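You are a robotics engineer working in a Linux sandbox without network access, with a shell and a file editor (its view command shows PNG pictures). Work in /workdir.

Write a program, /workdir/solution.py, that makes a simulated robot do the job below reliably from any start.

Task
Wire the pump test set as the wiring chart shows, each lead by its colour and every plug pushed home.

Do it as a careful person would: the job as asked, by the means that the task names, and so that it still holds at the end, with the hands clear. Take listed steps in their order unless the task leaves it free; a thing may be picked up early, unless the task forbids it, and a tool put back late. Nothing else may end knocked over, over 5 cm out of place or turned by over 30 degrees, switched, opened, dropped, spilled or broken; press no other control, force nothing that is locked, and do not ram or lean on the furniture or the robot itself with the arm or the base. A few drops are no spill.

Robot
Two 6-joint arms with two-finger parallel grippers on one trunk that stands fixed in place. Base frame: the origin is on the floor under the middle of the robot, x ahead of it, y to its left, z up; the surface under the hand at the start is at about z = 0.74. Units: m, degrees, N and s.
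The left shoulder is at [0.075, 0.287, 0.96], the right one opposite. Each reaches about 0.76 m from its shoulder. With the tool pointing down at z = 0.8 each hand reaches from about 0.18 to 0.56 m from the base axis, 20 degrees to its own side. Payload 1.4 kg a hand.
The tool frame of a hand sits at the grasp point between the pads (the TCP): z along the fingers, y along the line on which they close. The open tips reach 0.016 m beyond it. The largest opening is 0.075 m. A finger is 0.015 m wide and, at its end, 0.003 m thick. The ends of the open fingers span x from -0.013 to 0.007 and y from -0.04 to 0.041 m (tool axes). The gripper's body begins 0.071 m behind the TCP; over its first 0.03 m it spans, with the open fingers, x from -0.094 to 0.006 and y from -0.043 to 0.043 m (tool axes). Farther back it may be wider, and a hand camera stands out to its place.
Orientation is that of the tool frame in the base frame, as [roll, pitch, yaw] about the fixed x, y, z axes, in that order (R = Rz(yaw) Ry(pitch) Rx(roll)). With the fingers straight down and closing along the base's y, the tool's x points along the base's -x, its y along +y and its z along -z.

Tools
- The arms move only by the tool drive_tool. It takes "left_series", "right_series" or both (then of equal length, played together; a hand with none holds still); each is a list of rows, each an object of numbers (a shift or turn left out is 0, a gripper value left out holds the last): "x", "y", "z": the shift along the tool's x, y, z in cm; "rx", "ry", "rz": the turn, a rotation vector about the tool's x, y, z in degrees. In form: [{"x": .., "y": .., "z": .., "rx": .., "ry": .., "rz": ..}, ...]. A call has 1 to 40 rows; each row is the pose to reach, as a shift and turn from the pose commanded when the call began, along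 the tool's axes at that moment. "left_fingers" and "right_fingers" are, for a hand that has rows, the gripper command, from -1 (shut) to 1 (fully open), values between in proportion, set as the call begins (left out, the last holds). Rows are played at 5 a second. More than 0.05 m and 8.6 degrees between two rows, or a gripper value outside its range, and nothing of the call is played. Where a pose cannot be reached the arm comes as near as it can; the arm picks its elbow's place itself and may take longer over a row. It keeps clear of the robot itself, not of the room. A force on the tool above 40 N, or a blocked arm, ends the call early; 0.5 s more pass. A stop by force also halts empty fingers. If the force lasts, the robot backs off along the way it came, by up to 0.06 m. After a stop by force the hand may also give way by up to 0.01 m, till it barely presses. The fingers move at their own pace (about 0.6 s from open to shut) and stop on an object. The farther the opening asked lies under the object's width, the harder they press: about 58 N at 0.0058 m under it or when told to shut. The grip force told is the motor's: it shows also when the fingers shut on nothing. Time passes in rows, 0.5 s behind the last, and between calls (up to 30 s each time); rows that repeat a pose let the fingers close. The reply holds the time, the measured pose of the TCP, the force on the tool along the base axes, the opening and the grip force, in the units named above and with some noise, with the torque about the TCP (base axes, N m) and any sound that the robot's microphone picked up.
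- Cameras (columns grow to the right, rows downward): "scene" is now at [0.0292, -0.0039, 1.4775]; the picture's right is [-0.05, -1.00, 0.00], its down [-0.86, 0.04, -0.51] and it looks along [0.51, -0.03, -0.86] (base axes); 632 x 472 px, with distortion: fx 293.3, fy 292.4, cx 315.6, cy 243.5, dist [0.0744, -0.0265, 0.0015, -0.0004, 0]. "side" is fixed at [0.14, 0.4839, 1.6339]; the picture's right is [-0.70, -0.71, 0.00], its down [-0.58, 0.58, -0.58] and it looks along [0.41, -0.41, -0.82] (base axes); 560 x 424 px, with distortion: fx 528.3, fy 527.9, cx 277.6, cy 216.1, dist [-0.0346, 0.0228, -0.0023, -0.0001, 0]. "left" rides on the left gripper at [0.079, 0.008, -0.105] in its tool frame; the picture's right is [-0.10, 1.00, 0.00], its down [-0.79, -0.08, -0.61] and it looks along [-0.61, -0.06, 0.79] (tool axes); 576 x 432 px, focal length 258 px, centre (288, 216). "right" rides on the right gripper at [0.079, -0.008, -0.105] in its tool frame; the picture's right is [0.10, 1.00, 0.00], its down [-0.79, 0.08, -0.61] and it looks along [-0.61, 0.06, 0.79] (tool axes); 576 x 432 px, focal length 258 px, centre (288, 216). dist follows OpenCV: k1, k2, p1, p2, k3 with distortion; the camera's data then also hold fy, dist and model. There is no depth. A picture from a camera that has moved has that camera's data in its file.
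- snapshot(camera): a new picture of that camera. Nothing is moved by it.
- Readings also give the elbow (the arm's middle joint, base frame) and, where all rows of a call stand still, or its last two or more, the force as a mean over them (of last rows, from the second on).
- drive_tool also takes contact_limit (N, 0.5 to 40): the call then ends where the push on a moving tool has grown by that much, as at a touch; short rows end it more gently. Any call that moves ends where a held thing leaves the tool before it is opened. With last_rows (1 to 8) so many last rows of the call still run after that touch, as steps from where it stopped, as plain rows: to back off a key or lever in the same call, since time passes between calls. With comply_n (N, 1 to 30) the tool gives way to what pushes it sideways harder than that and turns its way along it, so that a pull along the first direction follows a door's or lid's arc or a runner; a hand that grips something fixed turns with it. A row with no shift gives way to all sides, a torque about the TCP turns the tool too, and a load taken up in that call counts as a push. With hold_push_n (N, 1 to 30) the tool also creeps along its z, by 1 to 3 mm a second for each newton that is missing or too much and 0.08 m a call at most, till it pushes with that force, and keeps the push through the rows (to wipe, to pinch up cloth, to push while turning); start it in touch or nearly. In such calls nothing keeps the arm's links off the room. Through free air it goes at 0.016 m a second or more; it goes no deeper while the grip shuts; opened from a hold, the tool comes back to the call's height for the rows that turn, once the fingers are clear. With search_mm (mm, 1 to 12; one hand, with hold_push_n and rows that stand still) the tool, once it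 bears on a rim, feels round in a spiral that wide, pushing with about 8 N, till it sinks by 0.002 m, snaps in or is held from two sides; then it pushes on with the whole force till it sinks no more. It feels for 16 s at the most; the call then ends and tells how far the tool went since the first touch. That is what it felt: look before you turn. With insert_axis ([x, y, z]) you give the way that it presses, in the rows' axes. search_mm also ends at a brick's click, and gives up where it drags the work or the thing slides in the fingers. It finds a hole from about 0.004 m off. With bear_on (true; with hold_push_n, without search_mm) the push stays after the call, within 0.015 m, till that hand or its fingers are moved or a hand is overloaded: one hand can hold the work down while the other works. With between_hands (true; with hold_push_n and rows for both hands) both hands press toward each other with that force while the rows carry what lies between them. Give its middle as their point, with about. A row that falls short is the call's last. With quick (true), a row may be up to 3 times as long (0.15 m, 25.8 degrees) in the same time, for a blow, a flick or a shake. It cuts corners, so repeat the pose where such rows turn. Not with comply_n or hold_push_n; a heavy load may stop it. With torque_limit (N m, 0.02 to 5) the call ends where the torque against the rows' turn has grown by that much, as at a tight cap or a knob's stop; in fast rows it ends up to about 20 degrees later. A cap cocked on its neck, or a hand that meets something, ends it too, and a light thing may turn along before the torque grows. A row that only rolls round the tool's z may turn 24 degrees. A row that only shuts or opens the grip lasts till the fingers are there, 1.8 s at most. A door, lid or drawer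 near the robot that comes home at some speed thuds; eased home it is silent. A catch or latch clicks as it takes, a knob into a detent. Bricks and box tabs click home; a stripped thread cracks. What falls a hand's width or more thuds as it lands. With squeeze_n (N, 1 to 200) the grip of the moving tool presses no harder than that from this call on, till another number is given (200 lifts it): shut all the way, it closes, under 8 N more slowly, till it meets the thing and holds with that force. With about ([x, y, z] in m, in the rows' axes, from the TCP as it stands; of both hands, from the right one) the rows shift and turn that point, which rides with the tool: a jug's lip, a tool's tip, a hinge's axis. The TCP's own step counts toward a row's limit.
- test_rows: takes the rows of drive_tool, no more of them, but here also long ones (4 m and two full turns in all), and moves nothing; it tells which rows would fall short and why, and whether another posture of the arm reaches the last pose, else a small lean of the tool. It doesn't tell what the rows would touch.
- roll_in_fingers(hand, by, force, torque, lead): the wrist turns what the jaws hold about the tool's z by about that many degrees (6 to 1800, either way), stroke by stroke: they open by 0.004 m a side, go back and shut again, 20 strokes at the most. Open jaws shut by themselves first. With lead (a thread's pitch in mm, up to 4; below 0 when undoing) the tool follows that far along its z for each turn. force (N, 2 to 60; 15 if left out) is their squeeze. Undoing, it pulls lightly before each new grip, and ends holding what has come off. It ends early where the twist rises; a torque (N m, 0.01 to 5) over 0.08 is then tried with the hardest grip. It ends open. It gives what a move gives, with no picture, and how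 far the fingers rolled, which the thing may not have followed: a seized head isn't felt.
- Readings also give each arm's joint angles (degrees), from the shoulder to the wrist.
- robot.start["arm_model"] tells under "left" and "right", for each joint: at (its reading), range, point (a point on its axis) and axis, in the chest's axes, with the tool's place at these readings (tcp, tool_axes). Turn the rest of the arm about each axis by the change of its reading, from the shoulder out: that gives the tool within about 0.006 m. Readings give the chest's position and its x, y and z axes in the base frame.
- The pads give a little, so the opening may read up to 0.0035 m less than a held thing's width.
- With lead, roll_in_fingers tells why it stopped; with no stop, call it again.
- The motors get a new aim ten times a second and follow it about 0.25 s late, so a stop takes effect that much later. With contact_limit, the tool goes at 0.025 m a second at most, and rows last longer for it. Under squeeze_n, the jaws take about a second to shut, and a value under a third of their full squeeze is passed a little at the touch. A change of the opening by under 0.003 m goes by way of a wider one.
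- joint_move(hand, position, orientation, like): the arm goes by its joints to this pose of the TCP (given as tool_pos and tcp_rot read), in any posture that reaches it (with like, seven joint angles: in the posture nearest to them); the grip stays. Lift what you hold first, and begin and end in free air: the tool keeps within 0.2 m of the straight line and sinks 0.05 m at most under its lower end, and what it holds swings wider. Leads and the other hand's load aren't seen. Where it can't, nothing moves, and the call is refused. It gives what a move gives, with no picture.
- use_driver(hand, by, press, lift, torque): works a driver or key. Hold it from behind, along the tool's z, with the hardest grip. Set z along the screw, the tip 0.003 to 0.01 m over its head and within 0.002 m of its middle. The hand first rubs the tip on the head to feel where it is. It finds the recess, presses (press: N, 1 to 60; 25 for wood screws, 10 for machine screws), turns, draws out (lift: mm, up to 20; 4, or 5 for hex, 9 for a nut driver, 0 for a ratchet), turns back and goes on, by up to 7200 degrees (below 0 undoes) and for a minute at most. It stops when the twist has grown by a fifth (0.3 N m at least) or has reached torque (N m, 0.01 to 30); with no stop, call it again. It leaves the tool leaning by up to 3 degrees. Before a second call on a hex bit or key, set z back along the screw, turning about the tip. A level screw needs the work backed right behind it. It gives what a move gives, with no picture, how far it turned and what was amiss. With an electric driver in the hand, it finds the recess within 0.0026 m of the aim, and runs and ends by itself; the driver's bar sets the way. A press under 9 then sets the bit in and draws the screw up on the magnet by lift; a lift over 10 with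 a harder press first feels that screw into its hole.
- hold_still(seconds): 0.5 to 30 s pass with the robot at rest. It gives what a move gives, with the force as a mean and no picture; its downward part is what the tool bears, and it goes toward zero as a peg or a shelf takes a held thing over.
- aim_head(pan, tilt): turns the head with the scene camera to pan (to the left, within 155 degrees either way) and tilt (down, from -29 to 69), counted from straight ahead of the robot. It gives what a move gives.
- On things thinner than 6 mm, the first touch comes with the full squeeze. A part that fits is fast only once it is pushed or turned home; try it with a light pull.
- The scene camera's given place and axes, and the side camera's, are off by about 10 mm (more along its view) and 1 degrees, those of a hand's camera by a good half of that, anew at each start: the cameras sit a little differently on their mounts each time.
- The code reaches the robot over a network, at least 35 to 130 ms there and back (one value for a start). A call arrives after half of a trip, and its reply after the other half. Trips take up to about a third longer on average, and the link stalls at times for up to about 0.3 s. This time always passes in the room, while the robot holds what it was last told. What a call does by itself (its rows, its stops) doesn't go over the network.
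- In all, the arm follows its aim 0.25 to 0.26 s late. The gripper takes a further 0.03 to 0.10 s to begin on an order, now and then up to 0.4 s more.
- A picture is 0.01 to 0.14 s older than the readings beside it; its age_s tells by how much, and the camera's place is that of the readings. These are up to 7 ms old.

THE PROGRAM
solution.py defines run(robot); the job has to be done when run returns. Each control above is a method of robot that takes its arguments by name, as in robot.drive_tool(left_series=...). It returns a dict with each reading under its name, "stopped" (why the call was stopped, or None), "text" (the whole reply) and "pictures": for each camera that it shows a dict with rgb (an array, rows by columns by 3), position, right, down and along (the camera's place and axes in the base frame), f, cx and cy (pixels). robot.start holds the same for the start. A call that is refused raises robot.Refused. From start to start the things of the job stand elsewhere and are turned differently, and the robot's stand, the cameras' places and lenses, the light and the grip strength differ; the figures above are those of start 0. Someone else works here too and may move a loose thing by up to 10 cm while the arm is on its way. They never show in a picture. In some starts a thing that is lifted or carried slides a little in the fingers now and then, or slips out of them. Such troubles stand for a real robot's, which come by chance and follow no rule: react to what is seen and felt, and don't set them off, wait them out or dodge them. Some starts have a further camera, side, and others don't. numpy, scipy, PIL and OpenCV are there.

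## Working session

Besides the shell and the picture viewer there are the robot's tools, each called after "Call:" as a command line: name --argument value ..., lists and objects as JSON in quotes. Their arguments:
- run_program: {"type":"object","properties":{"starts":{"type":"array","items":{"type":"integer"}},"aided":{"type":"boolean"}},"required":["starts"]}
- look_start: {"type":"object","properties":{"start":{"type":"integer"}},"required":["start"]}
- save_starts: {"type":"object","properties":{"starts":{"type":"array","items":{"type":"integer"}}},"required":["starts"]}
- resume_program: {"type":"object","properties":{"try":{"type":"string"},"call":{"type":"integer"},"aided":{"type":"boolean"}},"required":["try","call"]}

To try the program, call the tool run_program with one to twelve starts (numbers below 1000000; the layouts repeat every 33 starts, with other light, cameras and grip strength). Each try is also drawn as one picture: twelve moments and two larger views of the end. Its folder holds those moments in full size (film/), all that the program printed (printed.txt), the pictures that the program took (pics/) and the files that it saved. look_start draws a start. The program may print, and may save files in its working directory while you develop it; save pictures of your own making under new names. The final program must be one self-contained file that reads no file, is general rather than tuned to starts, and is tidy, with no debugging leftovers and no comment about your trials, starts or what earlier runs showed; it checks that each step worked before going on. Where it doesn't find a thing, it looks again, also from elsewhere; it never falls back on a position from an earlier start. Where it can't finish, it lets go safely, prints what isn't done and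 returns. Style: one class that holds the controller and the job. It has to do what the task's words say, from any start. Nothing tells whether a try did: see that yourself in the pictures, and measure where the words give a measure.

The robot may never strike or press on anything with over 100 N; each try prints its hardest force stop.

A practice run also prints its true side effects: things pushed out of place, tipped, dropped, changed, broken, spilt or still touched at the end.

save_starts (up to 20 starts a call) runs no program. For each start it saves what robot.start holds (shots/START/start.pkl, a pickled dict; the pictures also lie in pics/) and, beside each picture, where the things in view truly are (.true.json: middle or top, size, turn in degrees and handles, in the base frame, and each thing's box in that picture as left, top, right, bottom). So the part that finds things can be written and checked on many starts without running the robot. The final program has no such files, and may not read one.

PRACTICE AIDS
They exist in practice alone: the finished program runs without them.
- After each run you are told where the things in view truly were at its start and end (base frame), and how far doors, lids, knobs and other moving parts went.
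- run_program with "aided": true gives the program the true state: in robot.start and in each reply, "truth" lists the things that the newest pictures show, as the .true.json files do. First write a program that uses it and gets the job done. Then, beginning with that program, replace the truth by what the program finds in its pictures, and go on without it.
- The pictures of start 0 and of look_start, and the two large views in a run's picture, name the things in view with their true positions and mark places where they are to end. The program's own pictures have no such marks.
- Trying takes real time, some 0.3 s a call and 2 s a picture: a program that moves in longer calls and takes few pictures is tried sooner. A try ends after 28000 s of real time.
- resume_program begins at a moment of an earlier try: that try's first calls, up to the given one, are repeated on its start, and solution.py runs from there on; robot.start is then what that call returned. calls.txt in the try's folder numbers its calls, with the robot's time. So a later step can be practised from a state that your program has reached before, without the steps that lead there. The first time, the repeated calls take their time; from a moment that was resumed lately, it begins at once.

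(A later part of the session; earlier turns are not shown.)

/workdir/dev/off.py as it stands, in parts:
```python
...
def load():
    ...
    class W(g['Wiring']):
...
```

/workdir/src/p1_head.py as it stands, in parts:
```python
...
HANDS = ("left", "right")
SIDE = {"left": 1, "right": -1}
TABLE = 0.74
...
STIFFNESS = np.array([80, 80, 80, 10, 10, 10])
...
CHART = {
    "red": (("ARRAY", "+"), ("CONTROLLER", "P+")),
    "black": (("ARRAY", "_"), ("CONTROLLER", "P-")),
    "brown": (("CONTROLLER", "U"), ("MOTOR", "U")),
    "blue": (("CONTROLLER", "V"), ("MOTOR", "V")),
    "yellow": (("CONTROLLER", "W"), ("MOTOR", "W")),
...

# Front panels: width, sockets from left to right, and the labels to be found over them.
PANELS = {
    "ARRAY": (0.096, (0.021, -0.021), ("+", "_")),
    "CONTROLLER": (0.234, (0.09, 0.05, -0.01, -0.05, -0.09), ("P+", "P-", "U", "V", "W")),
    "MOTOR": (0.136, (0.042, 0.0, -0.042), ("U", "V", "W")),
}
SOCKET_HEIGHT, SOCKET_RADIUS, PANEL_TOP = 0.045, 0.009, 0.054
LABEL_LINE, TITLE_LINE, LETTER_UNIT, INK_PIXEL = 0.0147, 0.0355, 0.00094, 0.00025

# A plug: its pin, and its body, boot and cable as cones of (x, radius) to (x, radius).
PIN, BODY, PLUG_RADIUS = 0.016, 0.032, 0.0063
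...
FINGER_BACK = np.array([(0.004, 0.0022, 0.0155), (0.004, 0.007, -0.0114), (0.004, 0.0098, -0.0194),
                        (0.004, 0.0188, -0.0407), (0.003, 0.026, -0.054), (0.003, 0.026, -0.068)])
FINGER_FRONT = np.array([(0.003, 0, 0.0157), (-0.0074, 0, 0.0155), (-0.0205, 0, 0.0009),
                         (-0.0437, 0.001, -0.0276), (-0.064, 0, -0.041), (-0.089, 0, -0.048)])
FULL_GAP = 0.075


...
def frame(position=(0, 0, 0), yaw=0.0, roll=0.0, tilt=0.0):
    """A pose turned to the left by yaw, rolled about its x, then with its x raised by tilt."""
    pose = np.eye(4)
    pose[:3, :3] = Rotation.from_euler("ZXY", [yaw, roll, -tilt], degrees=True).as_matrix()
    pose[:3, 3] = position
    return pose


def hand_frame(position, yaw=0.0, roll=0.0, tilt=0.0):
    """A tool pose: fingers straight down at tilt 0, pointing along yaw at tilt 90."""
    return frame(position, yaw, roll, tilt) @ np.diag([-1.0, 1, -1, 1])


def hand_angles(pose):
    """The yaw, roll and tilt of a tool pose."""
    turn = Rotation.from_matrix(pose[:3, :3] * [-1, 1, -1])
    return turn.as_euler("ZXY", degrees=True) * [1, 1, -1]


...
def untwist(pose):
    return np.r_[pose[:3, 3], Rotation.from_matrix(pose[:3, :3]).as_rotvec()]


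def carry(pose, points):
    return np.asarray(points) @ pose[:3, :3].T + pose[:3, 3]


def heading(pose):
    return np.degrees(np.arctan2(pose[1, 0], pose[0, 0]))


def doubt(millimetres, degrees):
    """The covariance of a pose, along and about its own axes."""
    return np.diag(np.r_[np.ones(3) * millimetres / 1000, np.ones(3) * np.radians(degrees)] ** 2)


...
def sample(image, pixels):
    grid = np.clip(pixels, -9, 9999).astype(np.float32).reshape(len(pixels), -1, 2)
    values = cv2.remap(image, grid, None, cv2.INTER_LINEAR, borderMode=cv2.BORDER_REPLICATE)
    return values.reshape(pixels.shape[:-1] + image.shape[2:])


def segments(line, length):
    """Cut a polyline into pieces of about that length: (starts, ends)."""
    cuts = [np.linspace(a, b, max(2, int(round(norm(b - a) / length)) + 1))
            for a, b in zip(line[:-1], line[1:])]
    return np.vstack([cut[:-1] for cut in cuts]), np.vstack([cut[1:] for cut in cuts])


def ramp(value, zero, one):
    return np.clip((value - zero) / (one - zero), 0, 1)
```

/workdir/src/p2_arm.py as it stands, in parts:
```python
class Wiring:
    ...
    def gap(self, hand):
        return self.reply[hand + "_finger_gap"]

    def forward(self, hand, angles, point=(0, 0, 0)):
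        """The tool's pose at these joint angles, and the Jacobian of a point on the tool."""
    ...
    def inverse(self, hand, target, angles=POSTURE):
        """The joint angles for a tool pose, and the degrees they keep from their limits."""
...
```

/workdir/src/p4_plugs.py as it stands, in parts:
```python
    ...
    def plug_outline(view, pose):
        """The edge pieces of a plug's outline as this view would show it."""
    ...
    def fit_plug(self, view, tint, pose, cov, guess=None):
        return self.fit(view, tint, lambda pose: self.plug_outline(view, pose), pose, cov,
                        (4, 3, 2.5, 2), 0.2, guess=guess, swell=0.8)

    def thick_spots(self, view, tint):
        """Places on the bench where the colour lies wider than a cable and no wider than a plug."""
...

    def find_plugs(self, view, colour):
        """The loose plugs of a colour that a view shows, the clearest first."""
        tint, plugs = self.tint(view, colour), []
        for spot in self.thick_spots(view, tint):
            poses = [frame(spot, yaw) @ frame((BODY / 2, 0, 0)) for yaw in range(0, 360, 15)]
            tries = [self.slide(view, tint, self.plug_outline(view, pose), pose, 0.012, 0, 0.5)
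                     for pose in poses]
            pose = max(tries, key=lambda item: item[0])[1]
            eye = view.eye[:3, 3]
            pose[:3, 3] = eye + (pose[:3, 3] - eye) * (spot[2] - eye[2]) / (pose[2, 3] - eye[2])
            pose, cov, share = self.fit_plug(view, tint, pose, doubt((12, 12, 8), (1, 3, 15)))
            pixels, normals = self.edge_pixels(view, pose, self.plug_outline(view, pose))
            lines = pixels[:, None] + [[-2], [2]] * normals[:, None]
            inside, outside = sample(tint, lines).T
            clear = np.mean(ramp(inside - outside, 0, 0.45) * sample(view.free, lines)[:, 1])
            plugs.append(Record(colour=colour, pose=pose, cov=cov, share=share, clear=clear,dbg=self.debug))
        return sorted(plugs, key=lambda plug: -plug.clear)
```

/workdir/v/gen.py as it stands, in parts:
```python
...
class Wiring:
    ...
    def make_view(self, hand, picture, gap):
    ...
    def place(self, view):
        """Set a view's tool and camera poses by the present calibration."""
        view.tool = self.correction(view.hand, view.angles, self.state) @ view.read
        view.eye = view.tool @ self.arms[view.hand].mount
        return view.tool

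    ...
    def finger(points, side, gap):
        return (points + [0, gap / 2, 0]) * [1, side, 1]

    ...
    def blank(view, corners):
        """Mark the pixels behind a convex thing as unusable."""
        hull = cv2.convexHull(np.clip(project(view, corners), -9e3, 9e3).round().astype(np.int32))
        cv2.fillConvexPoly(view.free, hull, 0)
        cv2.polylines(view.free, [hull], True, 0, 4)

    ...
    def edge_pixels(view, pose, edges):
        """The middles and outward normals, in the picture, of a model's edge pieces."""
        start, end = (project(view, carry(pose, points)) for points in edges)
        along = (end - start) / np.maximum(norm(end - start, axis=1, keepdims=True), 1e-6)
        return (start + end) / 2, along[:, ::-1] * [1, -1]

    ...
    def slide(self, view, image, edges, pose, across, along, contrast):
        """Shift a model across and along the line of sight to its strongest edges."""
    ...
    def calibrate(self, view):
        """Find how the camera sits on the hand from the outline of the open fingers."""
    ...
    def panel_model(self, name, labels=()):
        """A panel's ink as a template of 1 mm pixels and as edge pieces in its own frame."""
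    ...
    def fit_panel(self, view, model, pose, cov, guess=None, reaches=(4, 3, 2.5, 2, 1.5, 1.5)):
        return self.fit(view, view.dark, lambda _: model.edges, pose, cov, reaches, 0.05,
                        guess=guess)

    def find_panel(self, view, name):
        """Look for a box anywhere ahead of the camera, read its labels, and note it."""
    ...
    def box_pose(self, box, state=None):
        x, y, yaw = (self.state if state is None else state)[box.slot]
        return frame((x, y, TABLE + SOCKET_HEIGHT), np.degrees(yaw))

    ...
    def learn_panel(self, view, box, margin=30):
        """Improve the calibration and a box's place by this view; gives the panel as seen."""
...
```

```bash
cd /workdir; df -h /workdir | tail -1; python3 - <<'E'
p='src/p1_head.py'; s=open(p).read()
s=s.replace('''# Front panels: width, sockets from left to right, and the labels to be found over them.
PANELS = {
    "ARRAY": (0.096, (0.021, -0.021), ("+", "_")),
    "CONTROLLER": (0.234, (0.09, 0.05, -0.01, -0.05, -0.09), ("P+", "P-", "U", "V", "W")),
    "MOTOR": (0.136, (0.042, 0.0, -0.042), ("U", "V", "W")),
}
''','''# Front panels: width, sockets from left to right, and the labels to be found over them.
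PANELS = {
    "ARRAY": (0.096, (0.021, -0.021), ("+", "_")),
    "CONTROLLER": (0.234, (0.09, 0.05, -0.01, -0.05, -0.09), ("P+", "P-", "U", "V", "W")),
    "MOTOR": (0.136, (0.042, 0.0, -0.042), ("U", "V", "W")),
}
# What stands on a box: how far behind its panel that begins, and how high above the sockets.
ROOFS = {"ARRAY": (0, 0.054), "CONTROLLER": (0.004, 0.074), "MOTOR": (0.015, 0.1)}
''')
s=s.replace('''FULL_GAP = 0.075
''','''# The gripper's body and the camera, as opposite corners.
HAND_BLOCKS = (((-0.094, -0.044, -0.13), (0.006, 0.044, -0.071)),
               ((0.052, -0.028, -0.14), (0.1, 0.028, -0.095)))
FULL_GAP, PICK_GAP = 0.075, 0.024

# A plug is held with the fingers tilted along it and its front this far ahead of the TCP.
TILT, OVERHANG = 37, 0.029
''')
s+='''

def raised(pose, height, back=0.0):
    return frame((-back, 0, height)) @ pose


def corners(low, high):
    return np.array(list(product(*zip(low, high))))


class Setback(Exception):
    """A step did not work out."""
'''
open(p,'w').write(s)
E
cat >> src/p2_arm.py <<'E'

    def play(self, hand, steps, **options):
        """Drive a hand through poses that are given in its present tool frame."""
        units = np.r_[np.full(3, 100), np.full(3, np.degrees(1))]
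        rows = [dict(zip(("x", "y", "z", "rx", "ry", "rz"), (untwist(step) * units).tolist()))
                for step in steps]
        self.reply = self.robot.drive_tool(**{hand + "_series": rows}, **options)
        self.sounds += str(self.reply.get("heard", ""))

    def set_gap(self, hand, width):
        if abs(self.gap(hand) - width) > 0.002:
            self.play(hand, [np.eye(4)], **{hand + "_fingers": 2 * width / FULL_GAP - 1})

    @staticmethod
    def path(poses, pace=1.0):
        """Evenly spaced tool poses from the first of these poses through the others."""
        points, rows = [np.r_[pose[:3, 3], hand_angles(pose)] for pose in poses], []
        for start, end in zip(points, points[1:]):
            count = max(norm((end - start)[:3]) / 0.03, np.abs(end - start)[3:].sum() / 8) / pace
            rows += [hand_frame(point[:3], *point[3:])
                     for point in np.linspace(start, end, int(count) + 2)[1:]]
        return rows

    def move(self, hand, *poses, pace=1.0):
        rows = [self.pose(hand)] + self.path([self.pose(hand), *poses], pace)
        for first in range(0, len(rows) - 1, 40):
            self.play(hand, [inv(rows[first]) @ row for row in rows[first + 1:first + 41]])
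            if self.reply["stopped"]:
                raise Setback(f"the {hand} hand was {self.reply['stopped']}")

    def settle(self, hand, target, tolerance, point=(0, 0, 0)):
        """Repeat a move until a point of the tool is there, in spite of sag and friction."""
        for _ in range(8):
            error = inv(self.pose(hand)) @ target
            if norm(carry(error, point) - point) < tolerance and norm(untwist(error)[3:]) < 0.025:
                return
            self.move(hand, target, pace=0.4)

    def push(self, hand, point, direction, profile):
        """Press a point of the tool along a direction, by rows of (advance, force).

        The joints are soft, so each row aims beyond its pose by what that force bends them.
        """
        angles = self.angles(hand)
        start, steps = self.forward(hand, angles)[0], []
        for advance, force in profile:
            angles = self.inverse(hand, frame(direction * advance) @ start, angles)[0]
            torques = self.forward(hand, angles, point)[1][:3].T @ direction * force
            steps.append(inv(start) @ self.forward(hand, angles + torques / STIFFNESS)[0])
        self.play(hand, steps)

    # ------------------------------------------------------------------ keeping clear

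    def hand_points(self, gap):
        """Points along the edges of the fingers, the gripper's body and the camera."""
        lines = [self.finger(part, side, gap) for part in (FINGER_BACK, FINGER_FRONT) for side in (1, -1)]
        lines += [corners(*block)[[0, 1, 3, 2, 6, 7, 5, 4, 0, 2, 3, 7, 6, 4, 5, 1]] for block in HAND_BLOCKS]
        return np.vstack([np.r_[segments(line, 0.01)[0], line] for line in lines])

    def fingertip_level(self, pose, gap):
        tips = np.r_[FINGER_BACK[:1], FINGER_FRONT[:2]]
        return min(carry(pose, self.finger(tips, side, gap))[:, 2].min() for side in (1, -1))

    def blocks(self):
        """The boxes and the plugs in them, as (pose, lower corner, upper corner)."""
        for name, box in self.boxes.items():
            pose, half, (behind, top) = self.box_pose(box), PANELS[name][0] / 2 + 0.002, ROOFS[name]
            yield pose, (0, -half, -SOCKET_HEIGHT), (0.1, half, PANEL_TOP)
            yield pose, (behind, -half, 0), (0.1, half, top)
        for socket in self.sockets:
            if socket.done:
                yield self.socket_pose(socket), (-0.05, -0.007, -0.007), (0, 0.007, 0.007)

    def clearances(self, poses, points):
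        """For each tool pose, how near these points of the hand come to a box or a plug in one."""
        cloud, gaps = np.array([carry(pose, points) for pose in poses]), [np.ones(len(poses))]
        for pose, low, high in self.blocks():
            local = carry(inv(pose), cloud)
            gaps.append(norm(local - np.clip(local, low, high), axis=2).min(axis=1))
        return np.min(gaps, axis=0)

    def travel(self, hand, goal, load=np.zeros((0, 3))):
        """Go to a pose by the most direct way that is clear, with the other hand parked."""
        self.park(HANDS[hand == "left"])
        start, points = self.pose(hand), np.r_[self.hand_points(self.gap(hand)), load]
        wanted = min(0.03, 0.9 * self.clearances([start, goal], points).min())
        ways = [[goal]] + [[raised(start, up, back), raised(goal, up, back), goal] for up, back in
                           ((0.01, 0.03), (0.02, 0.06), (0.06, 0.03), (0.06, 0.09), (0.11, 0.05))]
        self.move(hand, *max(ways, key=lambda way: min(
            wanted, self.clearances(self.path([start, *way], 0.5), points).min())))

    def park(self, hand):
        start, goal = self.pose(hand), hand_frame((0.26, 0.4 * SIDE[hand], 0.98))
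        if norm(start[:3, 3] - goal[:3, 3]) > 0.05:
            self.move(hand, raised(start, max(0, 0.93 - start[2, 3]), 0.02), goal)
E
python3 - <<'E'
p='/workdir/src/p4_plugs.py'; s=open(p).read()
s=s[:s.index("    def find_plugs")]+'''    def match_plug(self, view, tint, poses, across, level, height_doubt):
        """The plug that lies on the bench, with its axis at that level, near one of these poses."""
        tries = [self.slide(view, tint, self.plug_outline(view, pose), pose, across, 0, 0.5)
                 for pose in poses]
        pose, eye = max(tries, key=lambda item: item[0])[1], view.eye[:3, 3]
        pose[:3, 3] = eye + (pose[:3, 3] - eye) * (level - eye[2]) / (pose[2, 3] - eye[2])
        pose = self.fit_plug(view, tint, pose, doubt((12, 12, height_doubt), (1, 2, 12)))[0]
        return Record(pose=frame(pose[:3, 3], heading(pose)), clear=self.distinctness(view, tint, pose))

    def distinctness(self, view, tint, pose):
        """The share of a plug's outline that has its colour inside and not outside."""
        pixels, normals = self.edge_pixels(view, pose, self.plug_outline(view, pose))
        lines = pixels[:, None] + [[-2.5], [2.5]] * normals[:, None]
        (inside, outside), free = sample(tint, lines).T, sample(view.free, lines)[:, 1]
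        return ramp(inside - outside, 0, 0.4) @ free / max(free.sum(), 0.85 * len(free))

    def find_plugs(self, view, colour):
        """The loose plugs of a colour that a view shows."""
        tint, plugs = self.tint(view, colour), []
        for spot in self.thick_spots(view, tint):
            poses = [frame(spot, yaw) @ frame((BODY / 2, 0, 0)) for yaw in range(0, 360, 15)]
            plugs.append(self.match_plug(view, tint, poses, 0.012, spot[2], 3))
            plugs[-1].colour = colour
        return [plug for plug in plugs if plug.clear > 0.6]

    def follow_plug(self, hand, plug, across, level=TABLE + PLUG_RADIUS, height_doubt=3):
        """Find a plug again from close by; if it isn't there, it is struck off the list."""
        view, centre = self.look(hand), carry(plug.pose, (-BODY / 2, 0, 0))
        poses = [frame((*centre[:2], level), heading(plug.pose) + turn) @ frame((BODY / 2, 0, 0))
                 for turn in np.linspace(-1, 1, 7) * across * 1000]
        found = self.match_plug(view, self.tint(view, plug.colour), poses, across, level, height_doubt)
        self.debug4 = view, found
        if found.clear < 0.55:
            self.plugs = [other for other in self.plugs if other is not plug]
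            raise Setback(f"the {plug.colour} plug is not where it was")
        plug.pose = found.pose

    def follow_grip(self, hand, colour, grip):
        """See how a held plug sits in the fingers now."""
        view = self.look(hand)
        tint = self.tint(view, colour)
        pose, _, share = self.fit_plug(view, tint, view.tool @ grip, doubt((3, 0.5, 2), (1, 3, 1.5)))
        self.debug4 = view, Record(pose=pose, clear=share)
        return inv(view.tool) @ pose if share > 0.6 else grip
'''
open(p,'w').write(s)
E
cat > src/p5_job.py <<'E'

    # ------------------------------------------------------------------ surveying

    def socket_pose(self, socket):
        return self.box_pose(socket.box) @ frame((0, socket.y, 0))

    def open_sockets(self, colour):
        return [socket for socket in self.sockets if socket.colour == colour and not socket.done]

    def find_boxes(self):
        """Calibrate both cameras, find the three boxes, and learn which socket is which."""
        spots = (("left", 0.26, "ARRAY"), ("left", 0.03, "CONTROLLER"),
                 ("right", -0.29, "MOTOR"), ("right", -0.06, "CONTROLLER"))
        for attempt, (x, shift) in enumerate(((0.38, 0), (0.35, 0.06), (0.35, -0.06), (0.38, 0.12),
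                                              (0.38, -0.12))):
            for hand, y, expected in spots:
                self.travel(hand, hand_frame((x, y + shift, 0.88), tilt=48))
                view, arm = self.look(hand), self.arms[hand]
                if arm.mount is arm.told_mount and not self.calibrate(view):
                    continue
                self.place(view)
                for name in PANELS if attempt else [expected]:
                    if name not in self.boxes:
                        self.find_panel(view, name)
                for box in self.boxes.values():
                    self.learn_panel(view, box)
            if len(self.boxes) == len(PANELS) and all(
                    arm.mount is not arm.told_mount for arm in self.arms.values()):
                break
        else:
            raise Setback("the boxes were not all found")
        for colour, ends in CHART.items():
            for name, label in ends:
                box = self.boxes[name]
                self.sockets.append(Record(colour=colour, box=box, label=label, done=False, tries=0,
                                           y=PANELS[name][1][box.labels.index(label)]))

    def survey(self, near=None, turn=0):
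        """Look over the bench until every loose plug is known."""
        face = self.box_pose(self.boxes["CONTROLLER"])[0, 3]
        spots = [(face - 0.06, -0.08), (face - 0.06, -0.31), (0.31, -0.31), (0.31, -0.08),
                 (0.31, 0.08), (0.31, 0.29), (face - 0.06, 0.29), (face - 0.06, 0.08)]
        if near is not None:
            spots.sort(key=lambda spot: norm(near[:2] - spot + [0.02, 0]))
        for x, y in spots:
            wanted = [colour for colour in CHART if len(self.open_sockets(colour)) > sum(
                plug.colour == colour and plug.clear > 0.85 for plug in self.plugs)]
            if not wanted:
                return
            hand = HANDS[y < 0]
            self.set_gap(hand, FULL_GAP)
            self.travel(hand, hand_frame((x, y, 0.9), turn))
            view = self.look(hand)
            for box in self.boxes.values() if near is None else ():
                self.learn_panel(view, box)
            for pose, low, high in self.blocks():
                self.blank(view, carry(pose, corners(np.subtract(low, 0.003), np.add(high, 0.003))))
            for colour in wanted:
                self.note_plugs(colour, self.find_plugs(view, colour))

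    def note_plugs(self, colour, found):
        """Keep the clearest sightings of a colour, one for each of its loose plugs."""
        kept = []
        for plug in sorted(found + self.plugs, key=lambda plug: -plug.clear):
            middle = carry(plug.pose, (-BODY / 2, 0, 0))
            if plug.colour == colour and all(
                    norm(carry(other.pose, (-BODY / 2, 0, 0)) - middle) > 0.03 for other in kept):
                kept.append(plug)
        others = [plug for plug in self.plugs if plug.colour != colour]
        self.plugs = others + kept[:len(self.open_sockets(colour))]

    # ------------------------------------------------------------------ planning

    def grasp_pose(self, turn, roll, tilt):
        """The tool's pose in a lying plug's frame, with the fingertips on the bench."""
        reach = OVERHANG - 0.009 if tilt == TILT else BODY / 2
        pose = frame((-reach, 0, 0), turn, roll) @ hand_frame((-0.009 * tilt / TILT, 0, 0), tilt=tilt)
        drop = self.fingertip_level(pose, 2 * PLUG_RADIUS) + PLUG_RADIUS
        return frame(-drop * np.array([0, -np.tan(np.radians(roll)), 1]) @ frame(yaw=turn)[:3, :3].T) @ pose

    def insertion_roll(self, hand, socket):
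        """The best roll about the pin for pushing a plug home with this hand, and its cost."""
        options = []
        for roll in np.array([0, -10, -20, -30, 10]) * SIDE[hand]:
            pose = self.socket_pose(socket) @ frame(roll=roll) @ self.grasp_pose(0, 0, TILT)
            margin = min(self.inverse(hand, raised(pose, up, back))[1]
                         for up, back in ((0, -0.03), (0.035, 0.045)))
            options.append((abs(roll) / 5 + max(0, 12 - margin) + 100 * (margin < 3), roll))
        return min(options)

    def plan(self, plug, socket):
        """The cheapest way to take a plug to a socket: hand, grasp, and whether to lay it down first."""
        rolls = {hand: self.insertion_roll(hand, socket) for hand in HANDS}
        points, options = self.hand_points(PICK_GAP), []
        for hand, tilt, roll, turn in product(HANDS, (TILT, 10), (0, -8, 8, -15, 15, -22, 22),
                                              (0, -15, 15, 180)):
            direct = tilt == TILT and turn != 180 and rolls[hand][0] < 100
            cost = abs(roll) / 4 + abs(roll / 10) ** 2 + min(abs(turn), 20) / 4
            options.append(Record(hand=hand, direct=direct, turn=turn, tilt=tilt, lean=roll, roll=rolls[hand][1],
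                                  cost=cost + (rolls[hand][0] if direct else 25)))
        best = None
        for option in sorted(options, key=lambda option: option.cost):
            if best and best.cost <= option.cost:
                break
            option.grasp = self.grasp_pose(option.turn, option.lean, option.tilt)
            poses = [raised(frame((*plug.pose[:2, 3], TABLE + PLUG_RADIUS), heading(plug.pose)) @ option.grasp, height)
                     for height in (0, 0.02, 0.04, 0.06)]
            option.room = self.clearances(poses, points).min()
            if option.room > 0.003:
                option.margin = min(self.inverse(option.hand, pose)[1] for pose in poses[::3])
                option.cost += max(0, 12 - option.room * 1000) + max(0, 10 - option.margin)
                if option.margin > 2 and (not best or option.cost < best.cost):
                    best = option
        return best

    def jobs(self):
        """The (plug, socket) pairs that could come next, the most convenient first."""
        ranked = []
        for colour in CHART:
            plugs = sorted((plug for plug in self.plugs if plug.colour == colour),
                           key=lambda plug: plug.pose[1, 3])
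            sockets = sorted(self.open_sockets(colour), key=lambda socket: self.socket_pose(socket)[1, 3])
            for plug, socket in zip(plugs, sockets):
                rank = 2.0 * socket.tries - 2 * plug.pose[0, 3] + (len(sockets) == 1)
                for other in plugs:
                    if other is not plug:
                        span = norm(carry(self.socket_pose(socket), (-0.06, 0, 0))
                                    - carry(other.pose, (-0.05, 0, 0)))
                        rank += 10 * max(0, span - 0.3)
                ranked.append((rank, plug, socket))
        return [item[1:] for item in sorted(ranked, key=lambda item: item[0])]

    # ------------------------------------------------------------------ handling

    def land(self, hand):
        """Lower the hand until its fingertips rest on the bench."""
        pose = self.pose(hand)
        drop = self.fingertip_level(pose, self.gap(hand)) - TABLE + 0.002
        for _ in range(9):
            self.move(hand, raised(self.pose(hand), -max(drop, 0.004)), pace=0.2)
            if self.reply[hand + "_force"][2] > 4.5:
                return
            drop = 0
        raise Setback("the bench was not felt")

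    def pick(self, plug, plan):
        """Grasp a lying plug as planned; gives its pose in the tool frame."""
        hand, planned = plan.hand, plug.pose
        self.set_gap(hand, PICK_GAP)
        self.travel(hand, raised(plug.pose @ plan.grasp, 0.06))
        self.follow_plug(hand, plug, 0.03)
        change = inv(planned) @ plug.pose
        if abs(change[1, 3]) > 0.015 or abs(change[0, 3]) > 0.03 or abs(heading(change)) > 12:
            return None
        self.settle(hand, raised(plug.pose @ plan.grasp, 0.022), 0.005)
        self.follow_plug(hand, plug, 0.012)
        for _ in range(4):
            self.settle(hand, raised(plug.pose @ plan.grasp, 0.012), 0.0015)
            self.land(hand)
            level = self.fingertip_level(self.pose(hand), self.gap(hand)) + PLUG_RADIUS
            self.follow_plug(hand, plug, 0.012, level, 0.7)
            error = plug.pose @ frame((-0.02, 0, 0))
            error = inv(error) @ self.pose(hand) @ inv(plan.grasp) @ frame((-0.02, 0, 0))
            self.debug5 = error
            if abs(error[0, 3]) < 0.003 and abs(error[1, 3]) < 0.003 and abs(heading(error)) < 8:
                break
            self.move(hand, raised(self.pose(hand), 0.015))
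        else:
            raise Setback(f"the fingers did not come down beside the {plug.colour} plug")
        lying = inv(self.pose(hand)) @ plug.pose
        self.set_gap(hand, 0)
        if not 0.0095 < self.gap(hand) < 0.0138:
            self.set_gap(hand, PICK_GAP)
            raise Setback(f"the fingers did not close on the {plug.colour} plug alone")
        self.plugs = [other for other in self.plugs if other is not plug]
        self.move(hand, raised(self.pose(hand), 0.06))
        pitch = np.degrees(np.arctan2(lying[2, 0], -lying[0, 0]))
        return frame(lying[:3, 3] * [1, 0, 1]) @ inv(hand_frame((0, 0, 0), yaw=plan.turn // 180 * 180 * (plan.turn > 0), tilt=pitch))

    def lay_down(self, hand, grip):
        """Put a held plug down in the open, where either hand can take it again."""
        tool = self.pose(hand)
        face, (x, y, _) = self.box_pose(self.boxes["CONTROLLER"])[0, 3], tool[:3, 3]
        yaw, _, tilt = hand_angles(tool)
        goal = hand_frame((np.clip(x, 0.33, face - 0.11), np.clip(y, -0.3, 0.3), TABLE + 0.035),
                          np.clip(yaw, -70, 70), tilt=tilt)
        self.travel(hand, raised(goal, 0.03))
        self.move(hand, goal)
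        self.land(hand)
        self.set_gap(hand, PICK_GAP)
        self.move(hand, raised(self.pose(hand), 0.07))

    def watch_panel(self, hand, socket, grip, panel, cov):
        """Measure a panel's pose past the plug in the hand and the plugs already in it."""
        view = self.look(hand)
        plug = corners((-0.05, -0.007, -0.007), (0.004, 0.007, 0.007))
        self.blank(view, carry(view.tool @ grip, plug))
        for other in self.sockets:
            if other.done and other.box is socket.box:
                self.blank(view, carry(panel @ frame((0, other.y, 0)), plug))
        if cov is None:
            panel, share = self.learn_panel(view, socket.box, 20), 1
        else:
            panel, _, share = self.fit_panel(view, socket.box, panel, cov, reaches=(6, 4, 3, 2, 1.5, 1.5))
        self.debug4 = view, Record(pose=panel, clear=share)
        if panel is None or share < 0.5:
            raise Setback(f"the {socket.box.name} panel was not recognised")
        return panel

    def insert(self, hand, socket, grip, roll):
        """Bring a held plug to its socket and push it in until it snaps home."""
        def aim(standoff, side=0.0, up=0.0):
            return panel @ frame((-PIN - standoff, socket.y + side, up), roll=roll) @ inv(grip)

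        def depth():
            return carry(inv(panel) @ self.pose(hand), tip)[0]

        panel, tip = self.box_pose(socket.box), carry(grip, (PIN, 0, 0))
        self.travel(hand, aim(0.035, up=0.03), tip[None])
        panel = self.watch_panel(hand, socket, grip, panel, None)
        grip = self.follow_grip(hand, socket.colour, grip)
        tip = carry(grip, (PIN, 0, 0))
        self.settle(hand, aim(0.012, up=0.004), 0.003, tip)
        panel = self.watch_panel(hand, socket, grip, panel, doubt(4, 1.5))
        for side, up in ((0, 0), (0, -0.005), (0, 0.005), (0.004, 0), (-0.004, 0)):
            self.settle(hand, aim(0.004, side, up), 0.0015, tip)
            panel = self.watch_panel(hand, socket, grip, panel, doubt(2, 0.7))
            self.settle(hand, aim(0.004, side, up), 0.0008, tip)
            axis, heard = panel[:3, 0], len(self.sounds)
            self.debug6 = 'before', depth()
            self.push(hand, tip, axis, ((0.002, 0), (0.004, 0), (0.005, 1.5), (0.006, 3), (0.008, 4), (0.01, 5),
                                        (0.012, 6), (0.013, 7), (0.013, 9), (0.013, 9), (0.013, 9),
                                        (0.012, 5), (0.01, 2), (0.009, 0)))
            self.debug6 = 'felt', depth()
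            for force in (12, 20, 26):
                if "snap" in self.sounds[heard:] or force > 12 and depth() < 0.005:
                    break
                rest = np.clip(PIN - depth(), 0, 0.005)
                self.push(hand, tip, axis, [(rest * min(1, 2 * part), force * part) for part in
                                            (0.15, 0.3, 0.45, 0.6, 0.7, 0.8, 0.9, 1, 1, 0.85, 0.7, 0.5, 0.3, 0.15, 0)])
                self.debug6 = force, depth()
            if "snap" in self.sounds[heard:]:
                socket.done = True
                self.set_gap(hand, PICK_GAP)
                self.move(hand, raised(self.pose(hand), 0.02, 0.008), raised(self.pose(hand), 0.05, 0.03))
                return
            back = max(depth(), 0) + 0.008
            self.push(hand, tip, -axis, [(back * part, force) for part, force in
                                         ((0.2, 2), (0.4, 4), (0.6, 5), (0.8, 4), (1, 2), (1, 0))])
        self.move(hand, aim(0.035, up=0.03))
        raise Setback(f"the {socket.colour} plug did not go into its socket")

    def holding(self, hand):
        return self.gap(hand) > 0.003 and self.reply[hand + "_finger_force"] > 20

    def wire(self, plug, socket, plan):
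        """Take one plug to its socket, or leave it lying on the bench."""
        hand, grip = plan.hand, None
        try:
            grip = self.pick(plug, plan)
            if grip is not None and plan.direct:
                self.insert(hand, socket, grip, plan.roll)
        except Setback as setback:
            print(f"Setback: {setback}.")
        if self.holding(hand):
            self.lay_down(hand, grip)
        elif self.pose(hand)[2, 3] < TABLE + 0.06:
            self.move(hand, raised(self.pose(hand), 0.06))

    def work(self):
        self.find_boxes()
        self.survey()
        for _ in range(30):
            if all(socket.done for socket in self.sockets):
                break
            for plug, socket in self.jobs():
                plan = self.plan(plug, socket)
                if plan:
                    socket.tries += 0.5
                    self.wire(plug, socket, plan)
                    break
            if len(self.plugs) < sum(not socket.done for socket in self.sockets):
                self.survey(plug.pose[:3, 3])
        for hand in HANDS:
            self.park(hand)


def run(robot):
    Wiring(robot).work()
E
cat > dev/wrap.py <<'E'


# ======================= development logging =======================
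import pickle, time
np.set_printoptions(precision=4, suppress=True, linewidth=200)
_Base = Wiring
def _p(T): return f"[{T[0,3]*1e3:.1f} {T[1,3]*1e3:.1f} {T[2,3]*1e3:.1f} y{heading(T):.1f} p{np.degrees(np.arcsin(T[2,0])):.1f}]"
class Wiring(_Base):
    def __init__(s, robot):
        s.f = open('log.txt', 'w'); s.n = 0; s.calls = 0; s.stage = ''
        super().__init__(robot)
    def log(s, *a): print(f"{s.calls:3d} t{s.reply['time_s']:.0f}", *a, file=s.f, flush=True)
    def __setattr__(s, k, v):
        object.__setattr__(s, k, v)
        if k == 'debug4':
            view, r = v; s.log('     see', s.n, None if r.pose is None else _p(r.pose), 'in tool', None if r.pose is None else (inv(view.tool) @ r.pose)[:3, 3] * 1000, f'{r.clear:.2f} sw {s.debug[5]:.2f}')
            px, n, rr, found, vis, sw = s.debug
            lo = np.clip(px.min(0) - 25, 0, [560, 420]).astype(int); hi = np.clip(px.max(0) + 25, lo + 8, [576, 432]).astype(int)
            sc = min(3, 300 / max(hi - lo)); im = np.clip((view.rgb[..., ::-1] / 255) ** .7 * 270, 0, 255).astype(np.uint8)
            z = cv2.resize(im[lo[1]:hi[1], lo[0]:hi[0]], None, fx=sc, fy=sc, interpolation=cv2.INTER_CUBIC)
            for p, e, f, vv in zip(px, rr, found, vis):
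                cv2.circle(z, tuple(((p - lo + .5) * sc).astype(int).tolist()), int(sc > 2), (0, 255, 0) if f and abs(e) < .9 else (0, 0, 255) if vv else (255, 128, 0), -1)
            cv2.imwrite(f'o{s.n:03d}.jpg', z)
        if k == 'debug5': s.log('     landed', _p(v), 'tips', round(s.fingertip_level(s.pose(s.hand), s.gap(s.hand)), 4), s.reply[s.hand + '_force'])
        if k == 'debug6': s.log('     depth', v[0], round(v[1] * 1000, 1), s.reply[s.hand + '_force'])
    def play(s, hand, steps, **o):
        super().play(hand, steps, **o); s.calls += 1; r = s.reply
        if r['stopped'] or r.get('heard'): s.log('     !!', r['stopped'], r.get('heard'), r[hand + '_force'])
        if o: s.log('     gap', r[hand + '_finger_gap'], r[hand + '_finger_force'])
    def settle(s, hand, target, tol, point=(0, 0, 0)):
        c = s.calls; super().settle(hand, target, tol, point); e = inv(s.pose(hand)) @ target
        if s.calls - c > 4: s.log('     settle', s.calls - c, round(norm(carry(e, point) - point) * 1000, 1), np.degrees(untwist(e)[3:]).round(1))
    def look(s, hand):
        r = s.robot.snapshot(camera=hand); s.calls += 1; s.n = s.calls; pic = r['pictures'][hand]
        pickle.dump(dict(pic={k: v for k, v in pic.items() if k != 'rgb'}, read={k: v for k, v in s.reply.items() if k not in ('pictures', 'truth', 'arm_model')}, truth=r.get('truth'),
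                         state=s.state, mount=s.arms[hand].mount, hand=hand, stage=s.stage), open(f'm{s.n:03d}.pickle', 'wb'))
        return s.make_view(hand, pic, s.gap(hand))
    def survey(s, *a, **k):
        s.stage = 'survey'; c = s.calls; super().survey(*a, **k)
        s.log('survey', s.calls - c, *[f'{p.colour}{_p(p.pose)}{p.clear:.2f}' for p in s.plugs])
    def find_boxes(s):
        super().find_boxes(); s.log('boxes', s.state[12:], [b.labels for b in s.boxes.values()])
    def wire(s, plug, socket, plan):
        s.hand = plan.hand; s.stage = plug.colour
        s.log('WIRE', plug.colour, _p(plug.pose), socket.box.name, socket.label, {k: (round(float(v), 3) if isinstance(v, (float, np.floating, np.integer)) else v) for k, v in vars(plan).items() if k != 'grasp'})
        super().wire(plug, socket, plan); s.log('  done' if socket.done else '  NOT DONE')
    def lay_down(s, *a): s.log('  lay down'); super().lay_down(*a)
_print = print
def run(robot):
    w = Wiring(robot)
    def print_(*a, **k):
        _print(*a, **k)
        if 'file' not in k: w.log('  >>', *a)
    globals()['print'] = print_
    try: w.work()
    finally:
        _print('calls', w.calls, 'done', sum(x.done for x in w.sockets), 'cpu', round(time.process_time()))
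        robot.snapshot(camera='scene')
E
cat > build.sh <<'E'
#!/bin/bash
cd /workdir; cat src/p*.py > v/final.py
if [ "$1" = final ]; then cp v/final.py solution.py; else cat v/final.py dev/wrap.py > solution.py; fi
python3 -m py_compile solution.py && wc -l solution.py
E
chmod +x build.sh; ./build.sh
cat > dev/t13.py <<'E'
import sys; sys.path.insert(0,'dev')
from off import *
import json
globals().update(load())
w=W(start(0))
print(w.grasp_pose(0,0,37), w.grasp_pose(0,15,37)[:3,3],w.grasp_pose(180,0,10)[:3,3])
for n,y in (('ARRAY',.27),('CONTROLLER',.01),('MOTOR',-.26)):
    b=w.boxes[n]=w.panel_model(n,PANELS[n][2] if n!='MOTOR' else ('V','W','U')); w.state[b.slot]=.51,y,0
for colour, ends in CHART.items():
    for name,label in ends:
        box=w.boxes[name]; w.sockets.append(Record(colour=colour, box=box, label=label, done=False, tries=0,y=PANELS[name][1][box.labels.index(label)]))
T=json.load(open('shots/0/pics/000_scene.true.json'))['things']
for t in T:
    if t['name'].endswith(' plug'):
        yaw=(t['yaw']+90)%180-90+(90 if t['centre'][1]>0 else -90)
        w.plugs.append(Record(colour=t['name'].split()[0],pose=frame(t['centre'],yaw)@frame((.013,0,0)),clear=1))
for p,s in w.jobs():
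    t=time.time(); pl=w.plan(p,s); print(p.colour,p.pose[:2,3],s.box.name,s.label,pl and {k:v for k,v in vars(pl).items() if k!='grasp'},round(time.time()-t,2))
E
python3 dev/t13.py
```

```text
/dev/vda        252G  2.1G   80G   3% /
1068 solution.py
[[-0.7986  0.      0.6018 -0.029 ]
 [ 0.      1.      0.      0.    ]
 [-0.6018  0.     -0.7986  0.0085]
 [ 0.      0.      0.      1.    ]] [-0.029  -0.0027  0.0102] [-0.0136 -0.      0.0097]
brown [0.4759 0.123 ] CONTROLLER U {'hand': 'right', 'direct': np.True_, 'turn': 0, 'tilt': 37, 'lean': -15, 'roll': np.int64(0), 'cost': np.float64(6.0), 'room': np.float64(0.013463258442081016), 'margin': np.float64(61.994154203385044)} 0.15
black [ 0.3933 -0.173 ] CONTROLLER P- {'hand': 'left', 'direct': np.True_, 'turn': 0, 'tilt': 37, 'lean': 0, 'roll': np.int64(0), 'cost': np.float64(0.0), 'room': np.float64(0.06749764882917285), 'margin': np.float64(57.78553924607773)} 0.09
yellow [0.3752 0.166 ] CONTROLLER W {'hand': 'right', 'direct': np.True_, 'turn': 0, 'tilt': 37, 'lean': 0, 'roll': np.int64(0), 'cost': np.float64(0.0), 'room': np.float64(0.0914183845566573), 'margin': np.float64(63.13558357837444)} 0.12
red [ 0.3438 -0.202 ] CONTROLLER P+ {'hand': 'left', 'direct': np.True_, 'turn': 0, 'tilt': 37, 'lean': 0, 'roll': np.int64(0), 'cost': np.float64(0.0), 'room': np.float64(0.12048534219289889), 'margin': np.float64(61.07213123137606)} 0.11
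blue [0.296 0.222] CONTROLLER V {'hand': 'right', 'direct': np.True_, 'turn': 0, 'tilt': 37, 'lean': 0, 'roll': np.int64(0), 'cost': np.float64(0.0), 'room': np.float64(0.17000000000000004), 'margin': np.float64(63.098120496550884)} 0.11
brown [ 0.4381 -0.357 ] MOTOR U {'hand': 'right', 'direct': np.True_, 'turn': 0, 'tilt': 37, 'lean': 0, 'roll': np.int64(0), 'cost': np.float64(0.0), 'room': np.float64(0.02102698881191475), 'margin': np.float64(16.195702048212567)} 0.22
black [0.4207 0.308 ] ARRAY _ {'hand': 'left', 'direct': np.True_, 'turn': 0, 'tilt': 37, 'lean': 0, 'roll': np.int64(0), 'cost': np.float64(0.0), 'room': np.float64(0.0471414253409192), 'margin': np.float64(14.878864939433887)} 0.2
yellow [ 0.3668 -0.315 ] MOTOR W {'hand': 'right', 'direct': np.True_, 'turn': 0, 'tilt': 37, 'lean': 0, 'roll': np.int64(0), 'cost': np.float64(1.0012918930210066), 'room': np.float64(0.09748542529651492), 'margin': np.float64(8.998708106978993)} 0.21
blue [ 0.295 -0.26 ] MOTOR V {'hand': 'right', 'direct': np.True_, 'turn': 15, 'tilt': 37, 'lean': 0, 'roll': np.int64(0), 'cost': np.float64(5.92592476870936), 'room': np.float64(0.16897524991511978), 'margin': np.float64(7.82407523129064)} 0.24
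red [0.3562 0.28  ] ARRAY + {'hand': 'left', 'direct': np.True_, 'turn': -15, 'tilt': 37, 'lean': 0, 'roll': np.int64(0), 'cost': np.float64(3.75), 'room': np.float64(0.10932543345654981), 'margin': np.float64(20.572028868944482)} 0.25
```

Call:
run_program --starts '[0]' --aided true

```text
start 0: the program crashed; ended at 548 s after 372 calls; force stops 0; side effects: ts yellow lead b is still touched; picture: runs/018_start0/film.png
truly, at the start (base frame, m): blue patch lead middle [0.295, -0.019, 0.743]; blue plug middle [0.296, 0.209, 0.746], turned 0.0 degrees; blue plug middle [0.295, -0.247, 0.746], turned 0.0 degrees; red patch lead middle [0.35, 0.039, 0.743]; red plug middle [0.356, 0.267, 0.746], turned -1.0 degrees; red plug middle [0.344, -0.189, 0.746], turned -1.0 degrees; yellow patch lead middle [0.371, -0.074, 0.743]; yellow plug middle [0.375, 0.153, 0.746], turned -1.0 degrees; yellow plug middle [0.367, -0.302, 0.746], turned -1.0 degrees; black patch lead middle [0.407, 0.067, 0.743]; black plug middle [0.42, 0.295, 0.746], turned -3.0 degrees; black plug middle [0.394, -0.16, 0.746], turned -3.0 degrees; brown patch lead middle [0.457, -0.117, 0.743]; brown plug middle [0.475, 0.11, 0.746], turned -4.0 degrees; brown plug middle [0.439, -0.344, 0.746], turned -4.0 degrees
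truly, at the end (base frame, m): blue patch lead middle [0.322, 0.04, 0.734]; blue plug middle [0.498, -0.04, 0.785], turned -89.0 degrees; blue plug middle [0.226, 0.07, 0.578], turned -126.0 degrees; red patch lead middle [0.385, 0.136, 0.757]; red plug middle [0.331, 0.306, 0.747], turned 33.0 degrees; red plug middle [0.498, 0.1, 0.785], turned 93.0 degrees; yellow patch lead middle [0.381, -0.168, 0.763]; yellow plug middle [0.498, -0.08, 0.785], turned -89.0 degrees; yellow plug middle [0.492, -0.26, 0.783], turned -99.0 degrees; black patch lead middle [0.385, 0.165, 0.754]; black plug middle [0.44, 0.359, 0.746], turned -37.0 degrees; black plug middle [0.498, 0.06, 0.785], turned 91.0 degrees; brown patch lead middle [0.457, -0.117, 0.743]; brown plug middle [0.475, 0.11, 0.746], turned -4.0 degrees; brown plug middle [0.439, -0.344, 0.746], turned -5.0 degrees; torn diaphragm middle [0.34, 0.59, 0.749], turned -20.0 degrees
Setback: the brown plug is not where it was.
Setback: the brown plug is not where it was.
Setback: the brown plug is not where it was.
Setback: the yellow plug is not where it was.
Setback: the blue plug is not where it was.
Setback: the brown plug is not where it was.
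calls 370 done 4 cpu 77
Traceback (most recent call last):
  File "solution.py", line 1065, in run
    try: w.work()
         ~~~~~~^^
  File "solution.py", line 1001, in work
    self.wire(plug, socket, plan)
    ~~~~~~~~~^^^^^^^^^^^^^^^^^^^^
  File "solution.py", line 1056, in wire
    super().wire(plug, socket, plan); s.log('  done' if socket.done else '  NOT DONE')
    ~~~~~~~~~~~~^^^^^^^^^^^^^^^^^^^^
  File "solution.py", line 983, in wire
    self.insert(hand, socket, grip, plan.roll)
    ~~~~~~~~~~~^^^^^^^^^^^^^^^^^^^^^^^^^^^^^^^
  File "solution.py", line 960, in insert
    self.push(hand, tip, axis, [(rest * min(1, 2 * part), force * part) for part in
    ~~~~~~~~~^^^^^^^^^^^^^^^^^^^^^^^^^^^^^^^^^^^^^^^^^^^^^^^^^^^^^^^^^^^^^^^^^^^^^^
  File "solution.py", line 315, in push
    self.play(hand, steps)
    ~~~~~~~~~^^^^^^^^^^^^^
  File "solution.py", line 1037, in play
    super().play(hand, steps, **o); s.calls += 1; r = s.reply
    ~~~~~~~~~~~~^^^^^^^^^^^^^^^^^^
  File "solution.py", line 272, in play
    self.reply = self.robot.drive_tool(**{hand + "_series": rows}, **options)
                 ~~~~~~~~~~~~~~~~~~~~~^^^^^^^^^^^^^^^^^^^^^^^^^^^^^^^^^^^^^^^
Refused: row 12 steps farther than a row can; nothing moved
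```

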